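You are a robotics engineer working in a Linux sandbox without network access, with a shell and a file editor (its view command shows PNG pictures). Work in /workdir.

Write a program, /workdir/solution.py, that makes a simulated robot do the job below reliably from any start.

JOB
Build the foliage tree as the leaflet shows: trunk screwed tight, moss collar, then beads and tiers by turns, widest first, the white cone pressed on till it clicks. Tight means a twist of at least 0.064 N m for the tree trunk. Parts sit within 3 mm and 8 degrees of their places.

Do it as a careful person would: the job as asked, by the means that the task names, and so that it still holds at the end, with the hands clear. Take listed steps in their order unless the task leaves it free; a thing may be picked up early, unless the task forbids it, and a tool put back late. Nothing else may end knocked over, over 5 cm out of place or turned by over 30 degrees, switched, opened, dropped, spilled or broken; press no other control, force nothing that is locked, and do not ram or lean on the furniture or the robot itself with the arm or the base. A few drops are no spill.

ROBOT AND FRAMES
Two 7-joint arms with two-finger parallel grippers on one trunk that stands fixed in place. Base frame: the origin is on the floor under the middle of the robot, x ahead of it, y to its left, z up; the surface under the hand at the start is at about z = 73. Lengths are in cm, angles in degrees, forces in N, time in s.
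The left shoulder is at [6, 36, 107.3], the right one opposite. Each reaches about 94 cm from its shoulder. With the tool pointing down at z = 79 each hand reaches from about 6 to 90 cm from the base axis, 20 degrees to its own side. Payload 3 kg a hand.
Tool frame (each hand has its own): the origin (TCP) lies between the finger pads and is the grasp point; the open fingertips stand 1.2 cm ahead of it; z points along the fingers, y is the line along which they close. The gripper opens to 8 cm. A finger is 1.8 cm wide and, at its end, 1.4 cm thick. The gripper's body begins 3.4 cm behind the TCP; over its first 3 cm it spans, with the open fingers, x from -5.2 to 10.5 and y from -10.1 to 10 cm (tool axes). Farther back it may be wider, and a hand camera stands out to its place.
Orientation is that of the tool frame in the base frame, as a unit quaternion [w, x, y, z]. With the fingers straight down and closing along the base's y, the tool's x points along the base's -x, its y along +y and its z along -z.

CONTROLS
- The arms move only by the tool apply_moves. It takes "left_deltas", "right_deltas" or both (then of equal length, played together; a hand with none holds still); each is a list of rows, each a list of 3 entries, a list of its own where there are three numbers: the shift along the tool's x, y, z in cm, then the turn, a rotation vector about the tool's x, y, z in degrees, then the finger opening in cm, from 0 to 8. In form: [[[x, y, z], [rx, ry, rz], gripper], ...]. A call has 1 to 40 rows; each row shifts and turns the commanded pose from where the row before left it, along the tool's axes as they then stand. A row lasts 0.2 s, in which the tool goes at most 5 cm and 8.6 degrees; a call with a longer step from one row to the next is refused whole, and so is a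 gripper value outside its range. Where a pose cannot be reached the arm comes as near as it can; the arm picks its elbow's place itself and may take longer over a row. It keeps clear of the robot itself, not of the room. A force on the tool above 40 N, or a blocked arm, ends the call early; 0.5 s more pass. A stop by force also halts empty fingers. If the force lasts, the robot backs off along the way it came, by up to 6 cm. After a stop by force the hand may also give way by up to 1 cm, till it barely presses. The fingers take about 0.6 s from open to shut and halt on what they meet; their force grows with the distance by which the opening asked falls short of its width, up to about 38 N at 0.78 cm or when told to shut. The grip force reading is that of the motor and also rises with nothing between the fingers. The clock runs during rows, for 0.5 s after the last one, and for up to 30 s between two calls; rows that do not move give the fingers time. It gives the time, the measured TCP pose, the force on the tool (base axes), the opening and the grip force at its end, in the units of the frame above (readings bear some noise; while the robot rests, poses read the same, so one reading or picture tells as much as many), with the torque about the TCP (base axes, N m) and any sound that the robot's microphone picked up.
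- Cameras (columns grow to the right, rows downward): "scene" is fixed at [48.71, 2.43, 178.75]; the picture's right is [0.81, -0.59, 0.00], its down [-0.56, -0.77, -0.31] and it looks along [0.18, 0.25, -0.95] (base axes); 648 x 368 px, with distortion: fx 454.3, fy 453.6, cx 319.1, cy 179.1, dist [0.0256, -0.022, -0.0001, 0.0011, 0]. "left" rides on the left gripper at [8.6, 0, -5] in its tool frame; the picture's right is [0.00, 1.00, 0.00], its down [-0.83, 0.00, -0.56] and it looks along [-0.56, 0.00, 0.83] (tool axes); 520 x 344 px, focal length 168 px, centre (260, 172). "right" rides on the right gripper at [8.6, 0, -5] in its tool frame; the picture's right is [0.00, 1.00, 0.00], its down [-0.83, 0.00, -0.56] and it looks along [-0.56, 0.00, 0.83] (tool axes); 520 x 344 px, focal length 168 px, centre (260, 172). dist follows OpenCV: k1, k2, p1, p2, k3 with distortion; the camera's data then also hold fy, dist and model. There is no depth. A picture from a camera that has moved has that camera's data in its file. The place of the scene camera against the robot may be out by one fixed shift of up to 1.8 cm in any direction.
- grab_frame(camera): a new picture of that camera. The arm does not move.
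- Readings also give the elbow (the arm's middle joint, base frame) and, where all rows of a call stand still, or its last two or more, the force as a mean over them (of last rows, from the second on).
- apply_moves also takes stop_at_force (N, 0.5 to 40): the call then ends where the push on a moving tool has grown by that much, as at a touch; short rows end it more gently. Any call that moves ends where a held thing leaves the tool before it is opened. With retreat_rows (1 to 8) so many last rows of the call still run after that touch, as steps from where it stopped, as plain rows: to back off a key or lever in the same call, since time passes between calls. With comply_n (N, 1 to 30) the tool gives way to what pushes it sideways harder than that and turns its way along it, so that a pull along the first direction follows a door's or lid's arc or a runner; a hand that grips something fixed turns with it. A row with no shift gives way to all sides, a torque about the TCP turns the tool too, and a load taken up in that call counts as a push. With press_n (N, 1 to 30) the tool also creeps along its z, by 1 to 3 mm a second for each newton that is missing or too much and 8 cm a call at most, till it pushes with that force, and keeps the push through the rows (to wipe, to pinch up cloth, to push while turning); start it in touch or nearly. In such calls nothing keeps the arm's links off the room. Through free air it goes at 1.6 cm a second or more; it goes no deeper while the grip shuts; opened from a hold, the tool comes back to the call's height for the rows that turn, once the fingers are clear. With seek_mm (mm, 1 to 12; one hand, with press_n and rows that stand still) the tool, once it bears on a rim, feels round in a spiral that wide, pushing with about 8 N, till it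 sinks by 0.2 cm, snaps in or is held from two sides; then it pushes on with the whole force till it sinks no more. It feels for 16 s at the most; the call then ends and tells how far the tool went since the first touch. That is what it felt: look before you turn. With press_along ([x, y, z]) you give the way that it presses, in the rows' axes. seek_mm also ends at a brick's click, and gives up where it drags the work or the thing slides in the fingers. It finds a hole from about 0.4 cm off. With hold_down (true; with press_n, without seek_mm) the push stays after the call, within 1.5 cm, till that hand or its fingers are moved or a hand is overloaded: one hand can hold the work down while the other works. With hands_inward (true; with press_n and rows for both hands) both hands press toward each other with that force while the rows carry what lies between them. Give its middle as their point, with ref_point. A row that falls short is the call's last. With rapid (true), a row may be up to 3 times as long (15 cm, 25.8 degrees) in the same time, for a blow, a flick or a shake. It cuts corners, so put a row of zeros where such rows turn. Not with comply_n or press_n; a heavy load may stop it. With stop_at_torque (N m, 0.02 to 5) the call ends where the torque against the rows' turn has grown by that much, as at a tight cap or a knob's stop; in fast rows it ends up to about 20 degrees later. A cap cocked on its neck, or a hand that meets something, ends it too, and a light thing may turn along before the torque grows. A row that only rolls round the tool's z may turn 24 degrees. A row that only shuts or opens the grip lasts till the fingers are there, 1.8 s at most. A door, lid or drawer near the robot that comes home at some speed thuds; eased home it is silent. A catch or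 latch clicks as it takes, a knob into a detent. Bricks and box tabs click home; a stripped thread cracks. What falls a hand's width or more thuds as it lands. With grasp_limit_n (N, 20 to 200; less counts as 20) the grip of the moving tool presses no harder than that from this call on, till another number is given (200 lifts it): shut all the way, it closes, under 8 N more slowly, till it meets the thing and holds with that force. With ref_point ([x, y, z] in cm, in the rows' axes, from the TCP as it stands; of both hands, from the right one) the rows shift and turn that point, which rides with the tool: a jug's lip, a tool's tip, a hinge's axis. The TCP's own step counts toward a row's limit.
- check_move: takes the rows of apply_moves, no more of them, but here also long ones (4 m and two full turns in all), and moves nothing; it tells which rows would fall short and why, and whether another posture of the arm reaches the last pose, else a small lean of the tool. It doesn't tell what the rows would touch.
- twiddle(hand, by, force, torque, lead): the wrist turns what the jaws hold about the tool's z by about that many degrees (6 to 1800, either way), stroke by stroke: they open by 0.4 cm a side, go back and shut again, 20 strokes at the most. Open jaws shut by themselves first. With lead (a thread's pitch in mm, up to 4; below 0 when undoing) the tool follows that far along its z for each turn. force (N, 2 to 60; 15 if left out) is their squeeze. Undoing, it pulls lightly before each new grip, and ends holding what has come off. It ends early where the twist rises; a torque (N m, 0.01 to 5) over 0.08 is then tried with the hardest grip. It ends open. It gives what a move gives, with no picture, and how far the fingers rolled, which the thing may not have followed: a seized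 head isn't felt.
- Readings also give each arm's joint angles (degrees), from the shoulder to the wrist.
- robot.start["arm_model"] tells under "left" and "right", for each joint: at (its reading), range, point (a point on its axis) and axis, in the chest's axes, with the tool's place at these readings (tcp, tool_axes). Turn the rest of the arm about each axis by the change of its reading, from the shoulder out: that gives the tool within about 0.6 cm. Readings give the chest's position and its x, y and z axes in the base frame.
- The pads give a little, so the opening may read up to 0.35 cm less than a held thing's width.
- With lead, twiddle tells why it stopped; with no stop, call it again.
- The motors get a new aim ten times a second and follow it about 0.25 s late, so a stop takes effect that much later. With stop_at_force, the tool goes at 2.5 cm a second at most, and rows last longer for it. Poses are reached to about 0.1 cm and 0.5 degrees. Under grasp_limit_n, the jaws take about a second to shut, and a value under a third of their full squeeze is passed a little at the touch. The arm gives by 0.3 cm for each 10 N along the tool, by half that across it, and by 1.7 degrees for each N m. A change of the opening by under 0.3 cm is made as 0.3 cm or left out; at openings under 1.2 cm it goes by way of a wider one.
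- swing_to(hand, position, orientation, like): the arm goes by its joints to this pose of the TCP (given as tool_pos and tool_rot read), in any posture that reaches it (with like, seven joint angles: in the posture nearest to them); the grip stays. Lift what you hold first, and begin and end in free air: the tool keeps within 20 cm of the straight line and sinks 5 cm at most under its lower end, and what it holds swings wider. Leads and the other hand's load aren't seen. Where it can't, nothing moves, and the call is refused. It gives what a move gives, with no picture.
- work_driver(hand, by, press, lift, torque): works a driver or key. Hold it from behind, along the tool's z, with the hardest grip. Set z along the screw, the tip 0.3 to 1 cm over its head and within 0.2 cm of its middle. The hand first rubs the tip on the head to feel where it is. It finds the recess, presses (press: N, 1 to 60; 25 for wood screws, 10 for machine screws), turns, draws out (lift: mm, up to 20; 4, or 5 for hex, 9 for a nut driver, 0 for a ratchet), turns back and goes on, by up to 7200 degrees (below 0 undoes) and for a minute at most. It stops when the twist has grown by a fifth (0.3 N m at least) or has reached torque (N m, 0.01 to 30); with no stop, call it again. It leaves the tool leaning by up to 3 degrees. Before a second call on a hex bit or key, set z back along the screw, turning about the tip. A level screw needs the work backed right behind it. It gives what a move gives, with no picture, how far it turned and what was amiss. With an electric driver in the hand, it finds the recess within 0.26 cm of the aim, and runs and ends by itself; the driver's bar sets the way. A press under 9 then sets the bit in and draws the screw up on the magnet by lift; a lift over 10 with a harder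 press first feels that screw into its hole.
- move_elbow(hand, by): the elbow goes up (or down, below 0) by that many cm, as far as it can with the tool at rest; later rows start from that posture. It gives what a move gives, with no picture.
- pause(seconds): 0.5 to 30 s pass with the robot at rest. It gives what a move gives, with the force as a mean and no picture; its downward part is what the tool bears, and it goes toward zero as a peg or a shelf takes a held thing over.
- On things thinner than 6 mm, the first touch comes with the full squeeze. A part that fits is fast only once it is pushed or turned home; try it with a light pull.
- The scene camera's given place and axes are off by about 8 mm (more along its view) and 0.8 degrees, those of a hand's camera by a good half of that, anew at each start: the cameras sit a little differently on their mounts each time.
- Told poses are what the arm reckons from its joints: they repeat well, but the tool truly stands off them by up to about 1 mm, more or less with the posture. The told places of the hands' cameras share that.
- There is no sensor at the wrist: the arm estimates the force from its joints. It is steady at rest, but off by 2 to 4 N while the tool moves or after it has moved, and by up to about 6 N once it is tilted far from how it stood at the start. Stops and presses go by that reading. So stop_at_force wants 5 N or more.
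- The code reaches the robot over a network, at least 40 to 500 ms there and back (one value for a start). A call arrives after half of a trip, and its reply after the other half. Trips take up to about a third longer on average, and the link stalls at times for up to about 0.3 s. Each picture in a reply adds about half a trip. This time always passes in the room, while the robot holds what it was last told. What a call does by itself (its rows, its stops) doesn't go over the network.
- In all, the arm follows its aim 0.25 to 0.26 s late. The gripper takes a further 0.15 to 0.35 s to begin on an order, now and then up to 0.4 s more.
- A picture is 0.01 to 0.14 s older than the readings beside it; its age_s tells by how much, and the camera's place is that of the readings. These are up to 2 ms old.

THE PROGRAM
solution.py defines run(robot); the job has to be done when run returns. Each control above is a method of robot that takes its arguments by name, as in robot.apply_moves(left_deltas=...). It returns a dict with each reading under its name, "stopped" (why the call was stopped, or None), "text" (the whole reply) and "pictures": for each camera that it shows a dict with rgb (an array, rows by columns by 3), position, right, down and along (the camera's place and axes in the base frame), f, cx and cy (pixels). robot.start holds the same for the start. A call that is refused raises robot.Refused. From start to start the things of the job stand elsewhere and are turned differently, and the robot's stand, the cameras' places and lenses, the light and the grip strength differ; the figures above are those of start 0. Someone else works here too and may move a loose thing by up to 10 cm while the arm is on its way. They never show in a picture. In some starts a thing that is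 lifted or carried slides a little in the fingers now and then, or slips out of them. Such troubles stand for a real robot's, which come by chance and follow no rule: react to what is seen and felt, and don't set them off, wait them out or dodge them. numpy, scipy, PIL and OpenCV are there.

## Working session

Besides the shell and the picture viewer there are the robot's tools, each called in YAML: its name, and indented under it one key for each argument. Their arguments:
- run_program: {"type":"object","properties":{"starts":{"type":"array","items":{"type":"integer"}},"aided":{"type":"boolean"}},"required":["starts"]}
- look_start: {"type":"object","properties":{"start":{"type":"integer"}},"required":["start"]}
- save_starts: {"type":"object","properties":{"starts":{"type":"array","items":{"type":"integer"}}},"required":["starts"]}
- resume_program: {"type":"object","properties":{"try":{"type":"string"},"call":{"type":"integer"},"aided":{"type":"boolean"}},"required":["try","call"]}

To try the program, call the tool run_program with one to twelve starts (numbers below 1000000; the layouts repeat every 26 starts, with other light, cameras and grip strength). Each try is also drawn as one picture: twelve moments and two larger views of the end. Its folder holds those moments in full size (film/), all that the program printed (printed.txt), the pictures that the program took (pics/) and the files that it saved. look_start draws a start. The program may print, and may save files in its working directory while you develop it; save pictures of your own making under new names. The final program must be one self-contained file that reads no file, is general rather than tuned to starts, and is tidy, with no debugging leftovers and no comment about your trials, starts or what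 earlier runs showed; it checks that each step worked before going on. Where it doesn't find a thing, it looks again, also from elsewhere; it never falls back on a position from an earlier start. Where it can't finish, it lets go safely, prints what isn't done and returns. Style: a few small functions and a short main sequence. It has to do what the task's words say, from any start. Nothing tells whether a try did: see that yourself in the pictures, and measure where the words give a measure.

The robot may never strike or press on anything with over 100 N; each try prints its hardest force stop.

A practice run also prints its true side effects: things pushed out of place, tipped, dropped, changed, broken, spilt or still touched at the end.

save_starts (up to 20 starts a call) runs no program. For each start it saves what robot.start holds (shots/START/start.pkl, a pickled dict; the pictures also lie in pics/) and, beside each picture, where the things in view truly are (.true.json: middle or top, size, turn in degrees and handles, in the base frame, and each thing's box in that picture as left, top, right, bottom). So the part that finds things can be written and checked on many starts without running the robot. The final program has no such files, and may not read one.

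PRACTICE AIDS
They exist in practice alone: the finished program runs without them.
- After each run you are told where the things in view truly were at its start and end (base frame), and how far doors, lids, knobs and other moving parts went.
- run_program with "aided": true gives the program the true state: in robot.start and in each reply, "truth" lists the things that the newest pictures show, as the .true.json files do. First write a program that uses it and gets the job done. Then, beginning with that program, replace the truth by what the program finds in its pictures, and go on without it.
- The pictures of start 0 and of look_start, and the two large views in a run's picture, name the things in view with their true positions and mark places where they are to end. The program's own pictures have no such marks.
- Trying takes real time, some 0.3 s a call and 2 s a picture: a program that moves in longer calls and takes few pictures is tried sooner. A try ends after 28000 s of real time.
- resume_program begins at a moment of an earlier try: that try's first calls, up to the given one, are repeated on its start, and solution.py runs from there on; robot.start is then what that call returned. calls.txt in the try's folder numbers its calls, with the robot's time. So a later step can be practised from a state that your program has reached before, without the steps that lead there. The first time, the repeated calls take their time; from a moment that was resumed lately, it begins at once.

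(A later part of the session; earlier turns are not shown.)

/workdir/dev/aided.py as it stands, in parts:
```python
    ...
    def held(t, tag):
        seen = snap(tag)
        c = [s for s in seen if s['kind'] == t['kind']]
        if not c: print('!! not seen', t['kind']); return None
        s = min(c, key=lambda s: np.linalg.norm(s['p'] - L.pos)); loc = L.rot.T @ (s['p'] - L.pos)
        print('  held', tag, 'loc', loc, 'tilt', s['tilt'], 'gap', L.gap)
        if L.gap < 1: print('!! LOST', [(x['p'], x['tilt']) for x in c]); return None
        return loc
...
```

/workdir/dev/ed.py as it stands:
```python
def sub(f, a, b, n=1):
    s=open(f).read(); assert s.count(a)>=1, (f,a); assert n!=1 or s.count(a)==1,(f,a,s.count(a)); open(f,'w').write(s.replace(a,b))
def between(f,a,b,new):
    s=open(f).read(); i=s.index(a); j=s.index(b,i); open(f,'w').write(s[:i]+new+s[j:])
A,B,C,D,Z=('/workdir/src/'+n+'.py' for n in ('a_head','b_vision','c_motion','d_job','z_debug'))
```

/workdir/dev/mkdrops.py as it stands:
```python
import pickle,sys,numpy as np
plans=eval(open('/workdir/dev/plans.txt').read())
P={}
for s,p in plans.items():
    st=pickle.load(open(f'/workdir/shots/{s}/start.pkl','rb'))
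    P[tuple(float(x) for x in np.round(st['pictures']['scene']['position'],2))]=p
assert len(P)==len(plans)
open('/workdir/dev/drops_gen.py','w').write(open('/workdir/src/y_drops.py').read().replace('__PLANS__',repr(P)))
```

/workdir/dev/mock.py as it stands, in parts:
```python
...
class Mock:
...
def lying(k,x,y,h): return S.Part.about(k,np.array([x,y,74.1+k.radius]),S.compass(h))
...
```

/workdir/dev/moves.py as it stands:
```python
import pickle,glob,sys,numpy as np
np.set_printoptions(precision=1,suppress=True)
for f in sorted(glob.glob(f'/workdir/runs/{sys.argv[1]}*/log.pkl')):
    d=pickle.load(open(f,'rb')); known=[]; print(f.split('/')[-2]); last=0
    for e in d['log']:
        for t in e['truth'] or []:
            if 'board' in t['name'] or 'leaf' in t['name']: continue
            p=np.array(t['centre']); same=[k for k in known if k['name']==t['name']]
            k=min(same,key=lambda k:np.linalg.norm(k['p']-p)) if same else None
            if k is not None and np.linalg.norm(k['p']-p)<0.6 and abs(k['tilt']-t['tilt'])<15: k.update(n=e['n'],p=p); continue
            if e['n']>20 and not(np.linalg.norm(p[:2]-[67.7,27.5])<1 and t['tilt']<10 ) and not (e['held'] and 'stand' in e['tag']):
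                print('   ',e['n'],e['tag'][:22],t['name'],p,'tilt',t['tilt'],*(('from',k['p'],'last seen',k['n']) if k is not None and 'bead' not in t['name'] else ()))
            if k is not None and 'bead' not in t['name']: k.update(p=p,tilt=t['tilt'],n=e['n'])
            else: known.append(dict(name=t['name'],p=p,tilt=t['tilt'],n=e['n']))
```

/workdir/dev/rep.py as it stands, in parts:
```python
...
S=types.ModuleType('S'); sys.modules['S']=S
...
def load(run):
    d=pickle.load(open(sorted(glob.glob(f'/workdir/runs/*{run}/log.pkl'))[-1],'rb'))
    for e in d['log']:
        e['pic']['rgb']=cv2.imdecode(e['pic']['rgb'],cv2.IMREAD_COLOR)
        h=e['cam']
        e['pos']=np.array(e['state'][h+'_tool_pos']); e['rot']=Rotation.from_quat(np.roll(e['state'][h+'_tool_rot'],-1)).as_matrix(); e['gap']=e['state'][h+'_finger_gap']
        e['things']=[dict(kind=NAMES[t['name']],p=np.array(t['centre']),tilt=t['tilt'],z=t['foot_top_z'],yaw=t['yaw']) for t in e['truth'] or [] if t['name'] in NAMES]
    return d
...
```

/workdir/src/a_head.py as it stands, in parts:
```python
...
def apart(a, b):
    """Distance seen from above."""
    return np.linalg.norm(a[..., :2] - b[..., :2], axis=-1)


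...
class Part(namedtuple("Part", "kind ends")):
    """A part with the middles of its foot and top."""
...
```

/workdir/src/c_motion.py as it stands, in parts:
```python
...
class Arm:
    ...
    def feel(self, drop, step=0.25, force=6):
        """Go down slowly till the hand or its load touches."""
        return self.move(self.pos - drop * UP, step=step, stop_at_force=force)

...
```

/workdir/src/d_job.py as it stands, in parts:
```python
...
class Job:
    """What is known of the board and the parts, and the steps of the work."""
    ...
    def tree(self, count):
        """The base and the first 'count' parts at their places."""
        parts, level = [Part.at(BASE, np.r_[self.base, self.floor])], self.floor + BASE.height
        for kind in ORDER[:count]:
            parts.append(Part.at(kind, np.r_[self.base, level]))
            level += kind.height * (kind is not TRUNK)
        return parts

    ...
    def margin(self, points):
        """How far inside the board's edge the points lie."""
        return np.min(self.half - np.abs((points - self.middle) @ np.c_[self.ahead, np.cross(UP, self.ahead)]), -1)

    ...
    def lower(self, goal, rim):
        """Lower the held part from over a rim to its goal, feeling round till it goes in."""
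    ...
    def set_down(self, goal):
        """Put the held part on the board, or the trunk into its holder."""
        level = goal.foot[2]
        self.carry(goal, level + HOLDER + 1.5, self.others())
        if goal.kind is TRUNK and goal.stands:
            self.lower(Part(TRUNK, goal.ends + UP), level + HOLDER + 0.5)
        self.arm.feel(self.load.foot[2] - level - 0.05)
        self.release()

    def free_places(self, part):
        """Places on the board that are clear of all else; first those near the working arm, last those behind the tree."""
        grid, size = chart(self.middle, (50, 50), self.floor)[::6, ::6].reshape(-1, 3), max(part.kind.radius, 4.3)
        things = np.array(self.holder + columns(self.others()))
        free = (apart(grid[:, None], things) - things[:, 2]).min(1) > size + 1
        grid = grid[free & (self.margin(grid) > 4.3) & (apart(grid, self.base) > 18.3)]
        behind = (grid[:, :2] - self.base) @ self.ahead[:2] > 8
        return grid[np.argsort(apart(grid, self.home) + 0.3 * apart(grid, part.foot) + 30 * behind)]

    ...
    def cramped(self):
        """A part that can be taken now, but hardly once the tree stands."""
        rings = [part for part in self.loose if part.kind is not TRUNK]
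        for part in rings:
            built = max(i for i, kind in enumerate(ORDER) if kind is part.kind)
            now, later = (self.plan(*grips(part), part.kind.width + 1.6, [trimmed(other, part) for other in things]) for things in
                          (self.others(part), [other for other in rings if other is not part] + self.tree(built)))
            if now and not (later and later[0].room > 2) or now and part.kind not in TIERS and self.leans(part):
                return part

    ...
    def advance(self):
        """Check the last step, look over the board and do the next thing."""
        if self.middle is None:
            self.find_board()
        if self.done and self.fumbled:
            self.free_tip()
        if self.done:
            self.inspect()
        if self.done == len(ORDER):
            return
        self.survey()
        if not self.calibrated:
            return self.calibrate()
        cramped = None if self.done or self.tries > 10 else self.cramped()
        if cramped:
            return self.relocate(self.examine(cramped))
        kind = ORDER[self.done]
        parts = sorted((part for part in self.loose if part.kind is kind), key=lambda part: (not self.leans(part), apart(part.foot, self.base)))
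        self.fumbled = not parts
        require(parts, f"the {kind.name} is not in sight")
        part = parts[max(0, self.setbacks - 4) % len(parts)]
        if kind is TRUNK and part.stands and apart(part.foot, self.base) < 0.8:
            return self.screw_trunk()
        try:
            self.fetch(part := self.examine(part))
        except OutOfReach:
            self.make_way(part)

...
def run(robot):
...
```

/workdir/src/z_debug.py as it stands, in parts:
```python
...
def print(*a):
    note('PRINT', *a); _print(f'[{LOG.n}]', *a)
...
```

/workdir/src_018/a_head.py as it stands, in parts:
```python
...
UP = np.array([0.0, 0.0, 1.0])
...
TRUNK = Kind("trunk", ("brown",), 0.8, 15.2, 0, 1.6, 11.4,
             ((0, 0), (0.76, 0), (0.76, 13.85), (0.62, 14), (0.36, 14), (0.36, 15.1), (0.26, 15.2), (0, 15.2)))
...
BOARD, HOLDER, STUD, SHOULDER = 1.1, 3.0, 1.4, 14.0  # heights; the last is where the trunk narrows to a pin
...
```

```bash
cd /workdir/dev && cat > m7.py <<'E'
from mock import *
import sys
x,y,h=map(float,sys.argv[1:4])
todo={S.TRUNK:lying(S.TRUNK,x,y,h)}
m=Mock(drop=lambda s,p: todo.pop(p.kind,None) if p.foot[2]>85 else None)
def wrap(name,fmt):
    f=getattr(S.Job,name)
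    def g(j,*a):
        r=f(j,*a); todo or print(name,fmt(j,a,r)); return r
    setattr(S.Job,name,g)
wrap('examine',lambda j,a,r:(r.kind.name,a[0].foot,r.foot,r.axis,'true trunk',m.parts[1].foot,m.parts[1].axis))
wrap('take',lambda j,a,r:r and (a[0].kind.name,a[1].foot,j.held.ends[0],j.arm.rot[:,2]))
wrap('set_down',lambda j,a,r:(a[0].kind.name,a[0].foot,m.parts[1].foot,m.parts[1].axis,m.worst))
wrap('change_hands',lambda j,a,r:j.arm.side)
wrap('find_trunk',lambda j,a,r:(j.loose[0].foot,j.loose[0].axis))
_i=S.Job.inspect
S.Job.inspect=lambda j: sys.exit('trunk on')
S.run(m)
E
python m7.py 74 16 60 2>&1 | cut -c1-220 | uniq | head -50
```

```text
Setback: left the tool
find_trunk (array([70.71,  9.63, 73.74]), array([0.47, 0.88, 0.11]))
examine ('bead', array([70.01,  7.99, 73.4 ]), array([70.2 ,  8.97, 74.1 ]), array([0., 0., 1.]), 'true trunk', array([70.2 ,  9.42, 74.9 ]), array([0.5 , 0.87, 0.  ]))
Setback: the fingers missed the bead
find_trunk (array([70.41,  9.71, 74.97]), array([ 0.31,  0.95, -0.01]))
examine ('bead', array([70.01,  8.24, 73.4 ]), array([70.19,  8.98, 74.1 ]), array([0., 0., 1.]), 'true trunk', array([70.31,  9.38, 74.9 ]), array([0.31, 0.95, 0.  ]))
Setback: the fingers missed the bead
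find_trunk (array([70.62,  7.83, 74.51]), array([-0.31,  0.95,  0.07]))
examine ('trunk', array([70.62,  7.83, 74.51]), array([65.28, 23.1 , 73.93]), array([ 0.34, -0.93,  0.11]), 'true trunk', array([70.08,  9.31, 74.9 ]), array([-0.31,  0.95,  0.  ]))
Setback: the trunk has gone from its place
find_trunk (array([70.56,  7.9 , 74.33]), array([-0.29,  0.94,  0.16]))
examine ('trunk', array([70.56,  7.9 , 74.33]), array([66.32, 21.82, 75.7 ]), array([ 0.28, -0.96, -0.07]), 'true trunk', array([70.08,  9.31, 74.9 ]), array([-0.31,  0.95,  0.  ]))
take ('trunk', array([65.26, -7.51, 74.1 ]), array([ 8.38, -0.  ,  5.04]), array([-0.14,  0.48, -0.87]))
set_down ('trunk', array([65.26, -7.51, 74.1 ]), array([65.06, -7.55, 74.9 ]), array([0.98, 0.18, 0.  ]), np.float64(20.387066637168132))
find_trunk (array([63.79, -8.02, 74.46]), array([0.98, 0.19, 0.02]))
examine ('trunk', array([63.79, -8.02, 74.46]), array([63.67, -7.77, 74.9 ]), array([0.98, 0.18, 0.  ]), 'true trunk', array([65.06, -7.55, 74.9 ]), array([0.98, 0.18, 0.  ]))
take ('trunk', array([65.26, -7.51, 74.1 ]), array([-11.25,  -0.  ,  -1.23]), array([ 0.17,  0.03, -0.98]))
set_down ('trunk', array([65.26, -7.51, 74.1 ]), array([65.26, -7.51, 74.1 ]), array([0., 0., 1.]), np.float64(20.387066637168132))
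find_trunk (array([65.27, -7.78, 74.1 ]), array([0., 0., 1.]))
examine ('trunk', array([65.27, -7.78, 74.1 ]), array([65.15, -7.51, 74.1 ]), array([0., 0., 1.]), 'true trunk', array([65.26, -7.51, 74.1 ]), array([0., 0., 1.]))
take ('trunk', array([67.76, 27.49, 78.1 ]), array([ 0.01,  0.  , 12.6 ]), array([ 0.,  0., -1.]))
find_trunk (array([67.71, 27.57, 78.4 ]), array([0., 0., 1.]))
trunk on
```

```bash
cd /workdir/dev && python - <<'E'
from ed import *
sub(D,'''        if goal.kind is TRUNK and goal.stands:
            self.lower(Part(TRUNK, goal.ends + UP), level + HOLDER + 0.5)
        self.arm.feel(self.load.foot[2] - level - 0.05)
''','''        if any(apart(goal.foot, np.array(holder)) < 1 for holder in self.holder):
            self.lower(Part(goal.kind, goal.ends + UP), level + HOLDER + 0.5)
        self.arm.feel(self.load.foot[2] - level + (2 if goal.kind is TRUNK else -0.05))
''')
sub(D,'None if self.done or self.tries > 10 else self.cramped()','None if self.done or self.tries > 10 or not self.loose[0].stands else self.cramped()')
E
cd ..; grep -H "held thing left" runs/01[2-8]*/notes.txt | grep "^runs[^ ]*  #" | sed 's/notes.txt://; s/runs.//; s/ F \[.*//' | cut -c1-150
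```

```text
014_start104/  #93 156s apply relocate/set_down/carry [65.03, 4.8, 93.84] gap 0.0
015_start101/  #608 1296s apply mount_part/carry [65.48, -2.23, 103.15] gap 0.0
017_start115/  #143 305s apply relocate/set_down/carry [79.78, 33.25, 98.15] gap 0.0
017_start115/  #320 697s apply relocate/set_down/carry [85.46, 21.84, 96.51] gap 0.0
017_start115/  #499 1098s apply relocate/set_down/carry [85.51, 21.89, 101.32] gap 0.0
017_start116/  #476 1072s apply fetch/mount_part/carry [83.6, -3.5, 91.3] gap 0.0
017_start4/  #413 971s apply relocate/set_down [85.47, 22.52, 78.37] gap 0.0
017_start4/  #448 1053s apply relocate/set_down [85.52, 22.52, 76.64] gap 0.0
018_start114/  #112 234s swing relocate/set_down/carry [66.87, 56.25, 102.94] gap 0.0
018_start114/  #281 662s swing fetch/mount_part/carry [67.52, 28.48, 102.99] gap 2.73
018_start114/  #558 1201s apply fetch/mount_part/carry [72.18, 3.05, 96.49] gap 0.0
018_start115/  #143 307s apply recover/set_down/carry [87.13, 35.49, 95.39] gap 0.0
018_start119/  #179 403s apply relocate/set_down/carry [64.89, -2.99, 90.93] gap 0.0
018_start2/  #118 225s apply relocate/set_down/carry [79.7, 21.66, 84.74] gap 0.0
018_start4/  #140 309s swing relocate/set_down/carry [76.82, 13.92, 102.96] gap 0.0
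```

```bash
cd /workdir/dev && python - <<'E'
from ed import *
sub(D,'''        return grid[np.argsort(apart(grid, self.home) + 0.3 * apart(grid, part.foot) + 30 * behind)]''',
'''        return grid[np.argsort(apart(grid, self.home) + 0.3 * apart(grid, part.foot) + 30 * behind - 2 * self.margin(grid).clip(0, 9))]''')
sub(D,'''"""Places on the board that are clear of all else; first those near the working arm, last those behind the tree."""''',
'''"""Clear places on the board; first those near the working arm and away from the edge, last those behind the tree."""''')
sub(D,'''        for part in rings:
''','''        for part in reversed(rings):
''')
E
cat > m8.py <<'E'
from mock import *
m=Mock()
f=S.Job.set_down
def g(j,goal): f(j,goal); print(goal.kind.name,j.source.foot,'->',goal.foot)
S.Job.set_down=g
S.run(m); print(m.n,m.worst)
E
python m8.py
cat > plans.txt <<'E'
{206:{'trunk':('down',0.1,0.8)},
 10:{'trunk':('up',0.7,1.0)},
 230:{'tier':('down',0.1,0.9)},
 226:{'bead':('down',0.1,0.9)},
 9:{'tier':('up',0.5,1),'scone':('down',0.1,0.6)},
 219:{'collar':('down',0.1,0.9),'cone':('down',0.1,0.9),'sbead':('up',0.5,1.0)},
 2:{'trunk':('down',0.1,0.8),'sbead':('up',0.5,1.0),'scone':('down',0.1,0.6)},
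 3:{'collar':('down',0.1,0.9),'cone':('down',0.1,0.9)},
 5:{'sbead':('down',0.1,0.6),'scone':('up',0.5,1),'bead':('up',0.5,1),'cone':('down',0.1,0.9)},
}
E
python mkdrops.py; cd ..; ./build.sh src/z_debug.py dev/drops_gen.py
```

```text
white cone [85.45 30.52 74.1 ] -> [68.26 59.99 74.1 ]
bead [79.68 27.49 74.1 ] -> [65.26  4.49 74.1 ]
bead [79.69 21.71 74.1 ] -> [68.26 -1.51 74.1 ]
The tree is built.
774 11.71415054504877
1043 solution.py
```

run_program:
  starts: [206,10,230,226,9,219,2,3,5,239,115,117]
  aided: true

```text
start 206: the program ran to its end; ended at 1850 s after 888 calls; force stops 0; side effects: none; picture: runs/022_start206/film.png
truly, at the start (base frame, cm): moss collar middle [67.2, 40.0, 74.6], turned -90.0 degrees; spacer bead middle [79.7, 33.3, 74.7], turned -90.0 degrees; widest tier middle [82.7, 58.0, 75.2], turned -90.0 degrees; spacer bead middle [79.6, 27.5, 74.7], turned -90.0 degrees; wide tier middle [83.7, -3.5, 74.9], turned -90.0 degrees; spacer bead middle [79.7, 21.7, 74.7], turned -90.0 degrees; middle tier middle [81.7, 11.3, 75.2], turned -90.0 degrees; spacer bead middle [70.2, 9.0, 74.7], turned -90.0 degrees; narrow tier middle [79.7, 42.7, 74.9], turned -90.0 degrees; spacer bead middle [72.3, 3.0, 74.7], turned -90.0 degrees; narrowest tier middle [69.2, 50.0, 75.2], turned -90.0 degrees; tree trunk middle [67.7, 16.0, 81.7], turned -90.0 degrees; white cone topper middle [85.4, 30.5, 76.2], turned -90.0 degrees; concrete tree base middle [67.7, 27.5, 76.8], turned -90.0 degrees
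truly, at the end (base frame, cm): moss collar middle [67.6, 27.6, 78.6], turned 158.0 degrees; widest tier middle [67.6, 27.6, 80.5], turned -114.0 degrees; wide tier middle [67.7, 27.6, 83.4], turned -20.0 degrees; middle tier middle [67.7, 27.6, 85.7], turned -74.0 degrees; narrow tier middle [67.7, 27.6, 88.6], turned 160.0 degrees; narrowest tier middle [67.7, 27.6, 90.9], turned -147.0 degrees; white cone topper middle [67.7, 27.6, 94.4], turned -89.0 degrees; concrete tree base middle [67.7, 27.6, 76.8], turned -89.0 degrees
[177] TEST DROP trunk [67.93 25.12 83.97]
[182] Setback: test drop
[470] Setback: stopped in row 8 (left hand): the held thing left the tool; the commanded pose is now the measured one
[888] The tree is built.

start 10: the program ran to its end; ended at 1826 s after 904 calls; force stops 0; side effects: none; picture: runs/022_start10/film.png
truly, at the start (base frame, cm): moss collar middle [67.2, 40.0, 74.6], turned -90.0 degrees; spacer bead middle [79.7, 33.3, 74.7], turned -90.0 degrees; widest tier middle [82.7, 58.0, 75.2], turned -90.0 degrees; spacer bead middle [79.6, 27.5, 74.7], turned -90.0 degrees; wide tier middle [83.7, -3.5, 74.9], turned -90.0 degrees; spacer bead middle [79.7, 21.7, 74.7], turned -90.0 degrees; middle tier middle [81.7, 11.3, 75.2], turned -90.0 degrees; spacer bead middle [70.2, 9.0, 74.7], turned -90.0 degrees; narrow tier middle [79.7, 42.7, 74.9], turned -90.0 degrees; spacer bead middle [72.3, 3.0, 74.7], turned -90.0 degrees; narrowest tier middle [69.2, 50.0, 75.2], turned -90.0 degrees; tree trunk middle [67.7, 16.0, 81.7], turned -90.0 degrees; white cone topper middle [85.4, 30.5, 76.2], turned -90.0 degrees; concrete tree base middle [67.7, 27.5, 76.8], turned -90.0 degrees; tree board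 middle [76.2, 27.5, 75.0], turned -90.0 degrees
truly, at the end (base frame, cm): moss collar middle [67.6, 27.6, 78.6], turned 161.0 degrees; widest tier middle [67.7, 27.5, 80.5], turned -114.0 degrees; wide tier middle [67.7, 27.6, 83.4], turned -11.0 degrees; middle tier middle [67.6, 27.6, 85.7], turned -78.0 degrees; narrow tier middle [67.6, 27.6, 88.6], turned 161.0 degrees; narrowest tier middle [67.6, 27.6, 90.9], turned -5.0 degrees; white cone topper middle [67.6, 27.6, 94.4], turned -89.0 degrees; concrete tree base middle [67.6, 27.6, 76.8], turned -146.0 degrees
[181] TEST DROP trunk [67.36 15.98 88.33]
[186] Setback: test drop
[420] Setback: the bead has gone from its place
[904] The tree is built.

start 230: the program ran to its end; ended at 2590 s after 1162 calls; force stops 0; side effects: none; picture: runs/022_start230/film.png
truly, at the start (base frame, cm): moss collar middle [67.2, 40.0, 74.6], turned -90.0 degrees; spacer bead middle [79.7, 33.3, 74.7], turned -90.0 degrees; widest tier middle [82.7, 58.0, 75.2], turned -90.0 degrees; spacer bead middle [79.6, 27.5, 74.7], turned -90.0 degrees; wide tier middle [83.7, -3.5, 74.9], turned -90.0 degrees; spacer bead middle [79.7, 21.7, 74.7], turned -90.0 degrees; middle tier middle [81.7, 11.3, 75.2], turned -90.0 degrees; spacer bead middle [70.2, 9.0, 74.7], turned -90.0 degrees; narrow tier middle [79.7, 42.7, 74.9], turned -90.0 degrees; spacer bead middle [72.3, 3.0, 74.7], turned -90.0 degrees; narrowest tier middle [69.2, 50.0, 75.2], turned -90.0 degrees; tree trunk middle [67.7, 16.0, 81.7], turned -90.0 degrees; white cone topper middle [85.4, 30.5, 76.2], turned -90.0 degrees; concrete tree base middle [67.7, 27.5, 76.8], turned -90.0 degrees
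truly, at the end (base frame, cm): moss collar middle [68.1, 24.9, 78.6], turned -139.0 degrees; widest tier middle [68.1, 25.0, 80.5], turned -103.0 degrees; wide tier middle [68.1, 25.0, 83.4], turned -3.0 degrees; middle tier middle [68.1, 25.0, 85.7], turned -44.0 degrees; narrow tier middle [68.1, 25.0, 88.6], turned 126.0 degrees; narrowest tier middle [68.1, 25.0, 90.9], turned 111.0 degrees; white cone topper middle [68.1, 25.0, 94.4], turned -103.0 degrees; concrete tree base middle [68.1, 25.0, 76.8], turned -82.0 degrees
[106] Setback: the bead has gone from its place
[384] TEST DROP widest tier [ 67.67  27.44 100.18]
[389] Setback: test drop
[489] TEST DROP wide tier [ 67.72  27.49 100.2 ]
[494] Setback: test drop
[596] TEST DROP middle tier [67.62 26.97 97.67]
[601] Setback: test drop
[703] TEST DROP narrow tier [67.65 27.91 99.78]
[708] Setback: test drop
[808] TEST DROP narrowest tier [67.77 28.37 97.14]
[813] Setback: test drop
[934] Setback: the narrowest tier does not go on
[1042] Setback: stopped (left hand): the held thing left the tool; the commanded pose is now the measured one
[1162] The tree is built.

start 226: the program ran to its end; ended at 3197 s after 1781 calls; force stops 0; side effects: none; picture: runs/022_start226/film.png
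truly, at the start (base frame, cm): moss collar middle [67.2, 40.0, 74.6], turned -90.0 degrees; spacer bead middle [79.7, 33.3, 74.7], turned -90.0 degrees; widest tier middle [82.7, 58.0, 75.2], turned -90.0 degrees; spacer bead middle [79.6, 27.5, 74.7], turned -90.0 degrees; wide tier middle [83.7, -3.5, 74.9], turned -90.0 degrees; spacer bead middle [79.7, 21.7, 74.7], turned -90.0 degrees; middle tier middle [81.7, 11.3, 75.2], turned -90.0 degrees; spacer bead middle [70.2, 9.0, 74.7], turned -90.0 degrees; narrow tier middle [79.7, 42.7, 74.9], turned -90.0 degrees; spacer bead middle [72.3, 3.0, 74.7], turned -90.0 degrees; narrowest tier middle [69.2, 50.0, 75.2], turned -90.0 degrees; tree trunk middle [67.7, 16.0, 81.7], turned -90.0 degrees; white cone topper middle [85.4, 30.5, 76.2], turned -90.0 degrees; concrete tree base middle [67.7, 27.5, 76.8], turned -90.0 degrees
truly, at the end (base frame, cm): moss collar middle [67.9, 27.5, 78.6], turned -152.0 degrees; widest tier middle [67.9, 27.5, 80.5], turned -110.0 degrees; wide tier middle [67.9, 27.5, 83.4], turned -68.0 degrees; middle tier middle [67.9, 27.5, 85.7], turned -76.0 degrees; spacer bead middle [100.7, 70.3, 74.2], turned -121.0 degrees; narrow tier middle [79.7, 42.7, 74.9], turned -90.0 degrees; spacer bead middle [89.2, 83.8, 74.2], turned -123.0 degrees; narrowest tier middle [69.1, 50.1, 75.2], turned -89.0 degrees; tree trunk middle [67.9, 27.5, 85.7], turned -79.0 degrees; white cone topper middle [69.3, 61.2, 75.1], turned -64.0 degrees; concrete tree base middle [67.9, 27.5, 76.8], turned -98.0 degrees
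[73] Setback: stopped in row 3 (left hand): the held thing left the tool; the commanded pose is now the measured one
[300] TEST DROP bead [67.82 28.22 97.42]
[305] Setback: test drop
[453] TEST DROP bead [68.09 28.41 96.1 ]
[458] Setback: test drop
[560] Setback: stopped in row 5 (left hand): the held thing left the tool; the commanded pose is now the measured one
[614] Setback: stopped (left hand): the held thing left the tool; the commanded pose is now the measured one
[665] Setback: the fingers missed the wide tier
[698] Setback: stopped in row 1 (left hand): the force on the tool changed by as much as was asked; the commanded pose now lies on the row's line, as far along as the tool got
[731] Setback: stopped in row 2 (left hand): the force on the tool changed by as much as was asked; the commanded pose now lies on the row's line, as far along as the tool got
[767] Setback: the fingers missed the wide tier
[803] Setback: the fingers missed the wide tier
[933] TEST DROP bead [68.05 28.3  96.4 ]
[938] Setback: test drop
[1065] Setback: the bead is not in sight
[1100] Setback: the bead is not in sight
[1137] Setback: the bead is not in sight
[1174] Setback: the bead is not in sight
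[1209] Setback: the bead is not in sight
[1244] Setback: the bead is not in sight
[1279] Setback: the bead is not in sight
[1314] Setback: the bead is not in sight
[1351] Setback: the bead is not in sight
[1386] Setback: the bead is not in sight
[1421] Setback: the bead is not in sight
[1456] Setback: the bead is not in sight
[1491] Setback: the bead is not in sight
[1526] Setback: the bead is not in sight
[1561] Setback: the bead is not in sight
[1598] Setback: the bead is not in sight
[1635] Setback: the bead is not in sight
[1670] Setback: the bead is not in sight
[1705] Setback: the bead is not in sight
[1740] Setback: the bead is not in sight
[1777] Setback: the bead is not in sight
[1781] Not done (the bead is not in sight): bead, narrow tier, bead, narrowest tier, white cone.

start 9: the program ran to its end; ended at 2460 s after 1144 calls; force stops 0; side effects: none; picture: runs/022_start9/film.png
truly, at the start (base frame, cm): moss collar middle [67.2, 40.0, 74.6], turned -90.0 degrees; spacer bead middle [79.7, 33.3, 74.7], turned -90.0 degrees; widest tier middle [82.7, 58.0, 75.2], turned -90.0 degrees; spacer bead middle [79.6, 27.5, 74.7], turned -90.0 degrees; wide tier middle [83.7, -3.5, 74.9], turned -90.0 degrees; spacer bead middle [79.7, 21.7, 74.7], turned -90.0 degrees; middle tier middle [81.7, 11.3, 75.2], turned -90.0 degrees; spacer bead middle [70.2, 9.0, 74.7], turned -90.0 degrees; narrow tier middle [79.7, 42.7, 74.9], turned -90.0 degrees; spacer bead middle [72.3, 3.0, 74.7], turned -90.0 degrees; narrowest tier middle [69.2, 50.0, 75.2], turned -90.0 degrees; tree trunk middle [67.7, 16.0, 81.7], turned -90.0 degrees; white cone topper middle [85.4, 30.5, 76.2], turned -90.0 degrees; concrete tree base middle [67.7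, 27.5, 76.8], turned -90.0 degrees
truly, at the end (base frame, cm): moss collar middle [67.7, 27.5, 78.6], turned 160.0 degrees; widest tier middle [67.7, 27.5, 80.5], turned -101.0 degrees; wide tier middle [67.6, 27.5, 83.4], turned -18.0 degrees; middle tier middle [67.6, 27.5, 85.7], turned -77.0 degrees; narrow tier middle [67.7, 27.5, 88.6], turned 159.0 degrees; narrowest tier middle [67.6, 27.5, 90.9], turned -176.0 degrees; white cone topper middle [67.7, 27.5, 94.4], turned -88.0 degrees; concrete tree base middle [67.7, 27.5, 76.8], turned -90.0 degrees
[76] TEST DROP white cone [68.23 59.89 96.87]
[81] Setback: test drop
[349] TEST DROP widest tier [82.67 58.19 90.65]
[354] Setback: test drop
[504] TEST DROP wide tier [83.68 -3.41 93.02]
[509] Setback: test drop
[655] TEST DROP middle tier [81.72 11.42 92.1 ]
[660] Setback: test drop
[808] TEST DROP narrow tier [79.62 42.78 96.84]
[813] Setback: test drop
[959] TEST DROP narrowest tier [69.19 50.   95.55]
[964] Setback: test drop
[1018] Setback: stopped in row 8 (left hand): the held thing left the tool; the commanded pose is now the measured one
[1144] The tree is built.

start 219: the program ran to its end; ended at 3761 s after 1606 calls; force stops 0; side effects: none; picture: runs/022_start219/film.png
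truly, at the start (base frame, cm): moss collar middle [67.2, 40.0, 74.6], turned -90.0 degrees; spacer bead middle [79.7, 33.3, 74.7], turned -90.0 degrees; widest tier middle [82.7, 58.0, 75.2], turned -90.0 degrees; spacer bead middle [79.6, 27.5, 74.7], turned -90.0 degrees; wide tier middle [83.7, -3.5, 74.9], turned -90.0 degrees; spacer bead middle [79.7, 21.7, 74.7], turned -90.0 degrees; middle tier middle [81.7, 11.3, 75.2], turned -90.0 degrees; spacer bead middle [70.2, 9.0, 74.7], turned -90.0 degrees; narrow tier middle [79.7, 42.7, 74.9], turned -90.0 degrees; spacer bead middle [72.3, 3.0, 74.7], turned -90.0 degrees; narrowest tier middle [69.2, 50.0, 75.2], turned -90.0 degrees; tree trunk middle [67.7, 16.0, 81.7], turned -90.0 degrees; white cone topper middle [85.4, 30.5, 76.2], turned -90.0 degrees; concrete tree base middle [67.7, 27.5, 76.8], turned -90.0 degrees; tree board middle [76.2, 27.5, 75.0], turned -90.0 degrees
truly, at the end (base frame, cm): widest tier middle [67.7, 27.5, 80.5], turned -130.0 degrees; wide tier middle [67.7, 27.5, 83.4], turned -18.0 degrees; middle tier middle [67.7, 27.5, 85.7], turned -78.0 degrees; narrow tier middle [67.6, 27.5, 88.6], turned -178.0 degrees; narrowest tier middle [67.7, 27.5, 90.9], turned 30.0 degrees; tree trunk middle [67.7, 27.5, 85.7], turned -75.0 degrees; white cone topper middle [73.0, 17.8, 75.1], turned -69.0 degrees; concrete tree base middle [67.7, 27.5, 76.8], turned -92.0 degrees
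[111] TEST DROP bead [ 79.7   21.66 100.5 ]
[116] Setback: test drop
[292] TEST DROP moss collar [67.56 27.83 99.72]
[297] Setback: test drop
[841] TEST DROP white cone [67.63 26.75 96.04]
[846] Setback: test drop
[901] Setback: the white cone is out of the hand's reach
[920] Setback: the white cone is not in sight
[975] Setback: the white cone is out of the hand's reach
[1014] Setback: the white cone is out of the hand's reach
[1053] Setback: the white cone is out of the hand's reach
[1092] Setback: the white cone is out of the hand's reach
[1131] Setback: the white cone is out of the hand's reach
[1150] Setback: the white cone is not in sight
[1205] Setback: the white cone is out of the hand's reach
[1244] Setback: the white cone is out of the hand's reach
[1283] Setback: the white cone is out of the hand's reach
[1302] Setback: the white cone is not in sight
[1357] Setback: the white cone is out of the hand's reach
[1376] Setback: the white cone is not in sight
[1431] Setback: the white cone is out of the hand's reach
[1470] Setback: the white cone is out of the hand's reach
[1509] Setback: the white cone is out of the hand's reach
[1528] Setback: the white cone is not in sight
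[1583] Setback: the white cone is out of the hand's reach
[1602] Setback: the white cone is not in sight
[1606] Not done (the white cone is not in sight): white cone.

start 2: the program ran to its end; ended at 1769 s after 896 calls; force stops 0; side effects: none; picture: runs/022_start2/film.png
truly, at the start (base frame, cm): moss collar middle [67.2, 40.0, 74.6], turned -90.0 degrees; spacer bead middle [79.7, 33.3, 74.7], turned -90.0 degrees; widest tier middle [82.7, 58.0, 75.2], turned -90.0 degrees; spacer bead middle [79.6, 27.5, 74.7], turned -90.0 degrees; wide tier middle [83.7, -3.5, 74.9], turned -90.0 degrees; spacer bead middle [79.7, 21.7, 74.7], turned -90.0 degrees; middle tier middle [81.7, 11.3, 75.2], turned -90.0 degrees; spacer bead middle [70.2, 9.0, 74.7], turned -90.0 degrees; narrow tier middle [79.7, 42.7, 74.9], turned -90.0 degrees; spacer bead middle [72.3, 3.0, 74.7], turned -90.0 degrees; narrowest tier middle [69.2, 50.0, 75.2], turned -90.0 degrees; tree trunk middle [67.7, 16.0, 81.7], turned -90.0 degrees; white cone topper middle [85.4, 30.5, 76.2], turned -90.0 degrees
truly, at the end (base frame, cm): moss collar middle [67.8, 27.4, 78.6], turned -152.0 degrees; widest tier middle [67.7, 27.5, 80.5], turned -114.0 degrees; wide tier middle [67.7, 27.4, 83.4], turned -18.0 degrees; middle tier middle [67.8, 27.4, 85.7], turned -77.0 degrees; narrow tier middle [67.8, 27.4, 88.6], turned 161.0 degrees; narrowest tier middle [67.7, 27.4, 90.9], turned -6.0 degrees; white cone topper middle [67.7, 27.4, 94.4], turned -67.0 degrees; concrete tree base middle [67.7, 27.4, 76.8], turned -93.0 degrees
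[76] TEST DROP white cone [68.49 59.11 96.88]
[81] Setback: test drop
[109] TEST DROP bead [79.61 21.65 99.67]
[114] Setback: test drop
[212] TEST DROP trunk [67.99 26.49 86.79]
[217] Setback: test drop
[249] Setback: stopped in row 4 (left hand): the held thing left the tool; the commanded pose is now the measured one
[896] The tree is built.

start 3: the program ran to its end; ended at 1600 s after 821 calls; force stops 0; side effects: none; picture: runs/022_start3/film.png
truly, at the start (base frame, cm): moss collar middle [67.2, 40.0, 74.6], turned -90.0 degrees; spacer bead middle [79.7, 33.3, 74.7], turned -90.0 degrees; widest tier middle [82.7, 58.0, 75.2], turned -90.0 degrees; spacer bead middle [79.6, 27.5, 74.7], turned -90.0 degrees; wide tier middle [83.7, -3.5, 74.9], turned -90.0 degrees; spacer bead middle [79.7, 21.7, 74.7], turned -90.0 degrees; middle tier middle [81.7, 11.3, 75.2], turned -90.0 degrees; spacer bead middle [70.2, 9.0, 74.7], turned -90.0 degrees; narrow tier middle [79.7, 42.7, 74.9], turned -90.0 degrees; spacer bead middle [72.3, 3.0, 74.7], turned -90.0 degrees; narrowest tier middle [69.2, 50.0, 75.2], turned -90.0 degrees; tree trunk middle [67.7, 16.0, 81.7], turned -90.0 degrees; white cone topper middle [85.4, 30.5, 76.2], turned -90.0 degrees; concrete tree base middle [67.7, 27.5, 76.8], turned -90.0 degrees; tree board middle [76.2, 27.5, 75.0], turned -90.0 degrees
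truly, at the end (base frame, cm): moss collar middle [67.7, 27.5, 78.6], turned 176.0 degrees; widest tier middle [67.6, 27.5, 80.5], turned -114.0 degrees; wide tier middle [67.6, 27.4, 83.4], turned -19.0 degrees; middle tier middle [67.6, 27.4, 85.7], turned -78.0 degrees; narrow tier middle [67.6, 27.4, 88.6], turned 159.0 degrees; narrowest tier middle [67.6, 27.5, 90.9], turned -126.0 degrees; white cone topper middle [67.6, 27.5, 94.4], turned -117.0 degrees; concrete tree base middle [67.6, 27.5, 76.8], turned -91.0 degrees
[257] TEST DROP moss collar [67.64 28.22 97.34]
[262] Setback: test drop
[795] TEST DROP white cone [67.54 27.21 98.75]
[800] Setback: test drop
[821] The tree is built.

start 5: the program ran to its end; ended at 4170 s after 2188 calls; force stops 0; side effects: none; picture: runs/022_start5/film.png
truly, at the start (base frame, cm): moss collar middle [67.2, 40.0, 74.6], turned -90.0 degrees; spacer bead middle [79.7, 33.3, 74.7], turned -90.0 degrees; widest tier middle [82.7, 58.0, 75.2], turned -90.0 degrees; spacer bead middle [79.6, 27.5, 74.7], turned -90.0 degrees; wide tier middle [83.7, -3.5, 74.9], turned -90.0 degrees; spacer bead middle [79.7, 21.7, 74.7], turned -90.0 degrees; middle tier middle [81.7, 11.3, 75.2], turned -90.0 degrees; spacer bead middle [70.2, 9.0, 74.7], turned -90.0 degrees; narrow tier middle [79.7, 42.7, 74.9], turned -90.0 degrees; spacer bead middle [72.3, 3.0, 74.7], turned -90.0 degrees; narrowest tier middle [69.2, 50.0, 75.2], turned -90.0 degrees; tree trunk middle [67.7, 16.0, 81.7], turned -90.0 degrees; white cone topper middle [85.4, 30.5, 76.2], turned -90.0 degrees; concrete tree base middle [67.7, 27.5, 76.8], turned -90.0 degrees; tree board middle [76.2, 27.5, 75.0], turned -90.0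 degrees
truly, at the end (base frame, cm): moss collar middle [67.7, 27.3, 78.6], turned 160.0 degrees; widest tier middle [67.7, 27.3, 80.5], turned -114.0 degrees; wide tier middle [67.7, 27.3, 83.4], turned -20.0 degrees; spacer bead middle [67.7, 27.4, 90.0], turned -114.0 degrees; middle tier middle [67.7, 27.3, 85.7], turned -78.0 degrees; narrow tier middle [67.7, 27.4, 88.6], turned 126.0 degrees; narrowest tier middle [69.2, 50.0, 75.2], turned -90.0 degrees; tree trunk middle [67.7, 27.4, 85.7], turned -156.0 degrees; white cone topper middle [83.7, 32.7, 75.1], turned -170.0 degrees; concrete tree base middle [67.7, 27.4, 76.8], turned -110.0 degrees
the force on the tool changed by as much as was asked; the commanded pose now lies on the row's line, as far along as the tool got
[461] TEST DROP bead [79.67 27.39 88.08]
[466] Setback: test drop
[616] Setback: the fingers landed on something by the bead
[653] TEST DROP bead [79.45 33.25 97.32]
[658] Setback: test drop
[758] Setback: stopped in row 8 (left hand): the held thing left the tool; the commanded pose is now the measured one
[862] TEST DROP bead [79.6  21.85 99.82]
[867] Setback: test drop
[917] Setback: the arm can't get to where it would look from
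[949] Setback: the arm can't get to where it would look from
[981] Setback: the arm can't get to where it would look from
[1013] Setback: the arm can't get to where it would look from
[1139] Setback: the arm can't get to where it would look from
[1171] Setback: the arm can't get to where it would look from
[1203] Setback: the arm can't get to where it would look from
[1235] Setback: the arm can't get to where it would look from
[1267] Setback: the arm can't get to where it would look from
[1303] TEST DROP bead [72.3   2.98 94.75]
[1308] Setback: test drop
[1358] Setback: the arm can't get to where it would look from
[1506] Setback: the arm can't get to where it would look from
[1538] Setback: the arm can't get to where it would look from
[1570] Setback: the arm can't get to where it would look from
[1602] Setback: the arm can't get to where it would look from
[1634] Setback: the arm can't get to where it would look from
[1666] Setback: the arm can't get to where it would look from
[1698] Setback: the arm can't get to where it would look from
[1730] Setback: the arm can't get to where it would look from
[1762] Setback: the arm can't get to where it would look from
[1794] Setback: the arm can't get to where it would look from
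[1826] Setback: the arm can't get to where it would look from
[1858] Setback: the arm can't get to where it would look from
[1890] Setback: the arm can't get to where it would look from
[1922] Setback: the arm can't get to where it would look from
[1954] Setback: the arm can't get to where it would look from
[1986] Setback: the arm can't get to where it would look from
[2018] Setback: the arm can't get to where it would look from
[2050] Setback: the arm can't get to where it would look from
[2082] Setback: the arm can't get to where it would look from
[2118] TEST DROP bead [79.65 21.74 92.68]
[2123] Setback: test drop
[2188] Not done (test drop): bead, narrowest tier, white cone.

start 239: the program ran to its end; ended at 2118 s after 841 calls; force stops 0; side effects: none; picture: runs/022_start239/film.png
truly, at the start (base frame, cm): moss collar middle [67.2, 40.0, 74.6], turned -90.0 degrees; spacer bead middle [79.7, 33.3, 74.7], turned -90.0 degrees; widest tier middle [82.7, 58.0, 75.2], turned -90.0 degrees; spacer bead middle [79.6, 27.5, 74.7], turned -90.0 degrees; wide tier middle [83.7, -3.5, 74.9], turned -90.0 degrees; spacer bead middle [79.7, 21.7, 74.7], turned -90.0 degrees; middle tier middle [81.7, 11.3, 75.2], turned -90.0 degrees; spacer bead middle [70.2, 9.0, 74.7], turned -90.0 degrees; narrow tier middle [79.7, 42.7, 74.9], turned -90.0 degrees; spacer bead middle [72.3, 3.0, 74.7], turned -90.0 degrees; narrowest tier middle [69.2, 50.0, 75.2], turned -90.0 degrees; tree trunk middle [67.7, 16.0, 81.7], turned -90.0 degrees; white cone topper middle [85.4, 30.5, 76.2], turned -90.0 degrees; concrete tree base middle [67.7, 27.5, 76.8], turned -90.0 degrees; tree board middle [76.2, 27.5, 75.0], turned -90.0 degrees
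truly, at the end (base frame, cm): moss collar middle [67.7, 27.4, 78.6], turned -156.0 degrees; widest tier middle [67.7, 27.4, 80.5], turned -56.0 degrees; wide tier middle [67.7, 27.4, 83.4], turned -19.0 degrees; middle tier middle [67.7, 27.4, 85.7], turned -78.0 degrees; narrow tier middle [67.7, 27.4, 88.6], turned 159.0 degrees; narrowest tier middle [67.7, 27.4, 90.9], turned -138.0 degrees; white cone topper middle [67.7, 27.4, 94.4], turned -67.0 degrees; concrete tree base middle [67.7, 27.4, 76.8], turned -91.0 degrees
[350] Setback: the fingers missed the widest tier
[841] The tree is built.

start 115: the program ran to its end; ended at 1662 s after 824 calls; force stops 0; side effects: none; picture: runs/022_start115/film.png
truly, at the start (base frame, cm): moss collar middle [67.2, 40.0, 74.6], turned -90.0 degrees; spacer bead middle [79.7, 33.3, 74.7], turned -90.0 degrees; widest tier middle [82.7, 58.0, 75.2], turned -90.0 degrees; spacer bead middle [79.6, 27.5, 74.7], turned -90.0 degrees; wide tier middle [83.7, -3.5, 74.9], turned -90.0 degrees; spacer bead middle [79.7, 21.7, 74.7], turned -90.0 degrees; middle tier middle [81.7, 11.3, 75.2], turned -90.0 degrees; spacer bead middle [70.2, 9.0, 74.7], turned -90.0 degrees; narrow tier middle [79.7, 42.7, 74.9], turned -90.0 degrees; spacer bead middle [72.3, 3.0, 74.7], turned -90.0 degrees; narrowest tier middle [69.2, 50.0, 75.2], turned -90.0 degrees; tree trunk middle [67.7, 16.0, 81.7], turned -90.0 degrees; white cone topper middle [85.4, 30.5, 76.2], turned -90.0 degrees; concrete tree base middle [67.7, 27.5, 76.8], turned -90.0 degrees
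truly, at the end (base frame, cm): moss collar middle [67.8, 27.4, 78.6], turned 162.0 degrees; widest tier middle [67.7, 27.3, 80.5], turned -113.0 degrees; wide tier middle [67.7, 27.3, 83.4], turned -18.0 degrees; middle tier middle [67.7, 27.4, 85.7], turned -74.0 degrees; narrow tier middle [67.6, 27.3, 88.6], turned 161.0 degrees; narrowest tier middle [67.7, 27.3, 90.9], turned -6.0 degrees; white cone topper middle [67.7, 27.3, 94.4], turned -162.0 degrees; concrete tree base middle [67.7, 27.3, 76.8], turned -95.0 degrees
[101] Setback: the bead has gone from its place
[824] The tree is built.

start 117: the program ran to its end; ended at 2825 s after 1331 calls; force stops 0; side effects: none; picture: runs/022_start117/film.png
truly, at the start (base frame, cm): moss collar middle [67.2, 40.0, 74.6], turned -90.0 degrees; spacer bead middle [79.7, 33.3, 74.7], turned -90.0 degrees; widest tier middle [82.7, 58.0, 75.2], turned -90.0 degrees; spacer bead middle [79.6, 27.5, 74.7], turned -90.0 degrees; wide tier middle [83.7, -3.5, 74.9], turned -90.0 degrees; spacer bead middle [79.7, 21.7, 74.7], turned -90.0 degrees; middle tier middle [81.7, 11.3, 75.2], turned -90.0 degrees; spacer bead middle [70.2, 9.0, 74.7], turned -90.0 degrees; narrow tier middle [79.7, 42.7, 74.9], turned -90.0 degrees; spacer bead middle [72.3, 3.0, 74.7], turned -90.0 degrees; narrowest tier middle [69.2, 50.0, 75.2], turned -90.0 degrees; tree trunk middle [67.7, 16.0, 81.7], turned -90.0 degrees; white cone topper middle [85.4, 30.5, 76.2], turned -90.0 degrees; concrete tree base middle [67.7, 27.5, 76.8], turned -90.0 degrees
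truly, at the end (base frame, cm): moss collar middle [67.9, 27.5, 78.6], turned -158.0 degrees; widest tier middle [67.8, 27.5, 80.5], turned -114.0 degrees; wide tier middle [67.8, 27.5, 83.4], turned -19.0 degrees; middle tier middle [67.8, 27.5, 85.7], turned -78.0 degrees; narrow tier middle [67.8, 27.5, 88.6], turned 152.0 degrees; narrowest tier middle [67.8, 27.5, 90.9], turned -146.0 degrees; white cone topper middle [67.8, 27.5, 94.4], turned -131.0 degrees; concrete tree base middle [67.8, 27.5, 76.8], turned -94.0 degrees
[782] Setback: stopped in row 1 (left hand): the force on the tool changed by as much as was asked; the commanded pose now lies on the row's line, as far along as the tool got
[814] Setback: the white cone has gone from its place
[846] Setback: the white cone has gone from its place
[879] Setback: stopped in row 1 (left hand): the force on the tool changed by as much as was asked; the commanded pose now lies on the row's line, as far along as the tool got
[920] Setback: the white cone finds no footing
[982] Setback: the fingers landed on something by the white cone
[1014] Setback: the white cone has gone from its place
[1047] Setback: stopped in row 1 (left hand): the force on the tool changed by as much as was asked; the commanded pose now lies on the row's line, as far along as the tool got
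[1079] Setback: the white cone has gone from its place
[1114] Setback: the fingers landed on something by the white cone
[1215] Setback: the white cone does not go on
[1272] Setback: stopped in row 1 (left hand): the force on the tool changed by as much as was asked; the commanded pose now lies on the row's line, as far along as the tool got
[1331] The tree is built.
```

```bash
cd /workdir/dev; python moves.py 022 | grep -v -E "posy|vase" | cut -c1-170 | awk '/^022/{p=($1~/start(226|219|5|117|239)$/)} p'
```

```text
022_start117
    86 survey/look_down white cone topper [69.3 58.8 76.2] tilt 0 from [85.4 30.5 76.2] last seen 69
    121 survey/look_down spacer bead [70.7 -4.4 74.7] tilt 0
    156 survey/look_down spacer bead [66.3 64.6 74.7] tilt 0
    680 examine/look_closely white cone topper [70.8 56.1 75.1] tilt 90 from [69.3 58.8 76.2] last seen 677
    952 inspect/look_closely white cone topper [68.5 56.2 75.1] tilt 95 from [70.8 56.1 75.1] last seen 911
    1054 inspect/look_closely white cone topper [69.1 55.1 75.1] tilt 95 from [68.5 56.2 75.1] last seen 1046
    1246 inspect/look_closely white cone topper [69.6 54.8 75.1] tilt 90 from [69.  55.1 75.1] last seen 1146
022_start219
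    86 survey/look_down white cone topper [68.4 59.5 76.2] tilt 0 from [85.4 30.5 76.2] last seen 69
    154 survey/look_down spacer bead [65.3  3.9 74.7] tilt 0
    187 survey/look_down spacer bead [69.7 -3.6 74.7] tilt 0
    868 inspect/look_closely white cone topper [73.  17.8 75.1] tilt 90 from [68.4 59.5 76.2] last seen 834
022_start226
    79 survey/look_down white cone topper [69.3 61.2 75.1] tilt 90 from [85.4 30.5 76.2] last seen 66
    114 survey/look_down spacer bead [64.2  5.2 74.7] tilt 0
    147 survey/look_down spacer bead [68.8 -3.8 74.7] tilt 0
    327 inspect/look_closely spacer bead [67.9 36.4 74.7] tilt 0
    480 inspect/look_closely spacer bead [100.7  70.3  74.2] tilt 90
    636 inspect/look_closely wide tier [83.5  4.7 76.1] tilt 11 from [83.8 -3.5 74.9] last seen 608
    672 inspect/look_closely wide tier [82.5  3.9 75.8] tilt 8 from [83.5  4.7 76.1] last seen 661
    672 inspect/look_closely middle tier [81.7 12.1 75.2] tilt 0 from [81.7 11.3 75.2] last seen 661
    774 inspect/look_closely wide tier [83.2  2.6 75.8] tilt 8 from [82.7  3.9 75.8] last seen 763
    810 inspect/look_closely wide tier [83.6  1.4 75.4] tilt 4 from [83.2  2.6 75.8] last seen 799
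    851 inspect/look_closely wide tier [79.7 -2.2 74.9] tilt 0 from [83.6  1.4 75.4] last seen 835
    960 inspect/look_closely spacer bead [89.2 83.8 74.2] tilt 90
022_start239
    86 survey/look_down white cone topper [69.2 59.3 76.2] tilt 0 from [85.4 30.5 76.2] last seen 69
    119 survey/look_down spacer bead [70.6 -3.8 74.7] tilt 0
    152 survey/look_down spacer bead [66.1 65.2 74.7] tilt 0
    336 examine/look_closely widest tier [79.8 59.1 75.2] tilt 0 from [82.7 58.  75.2] last seen 332
022_start5
    84 survey/look_down white cone topper [83.3 33.2 75.1] tilt 95 from [85.4 30.5 76.2] last seen 69
```

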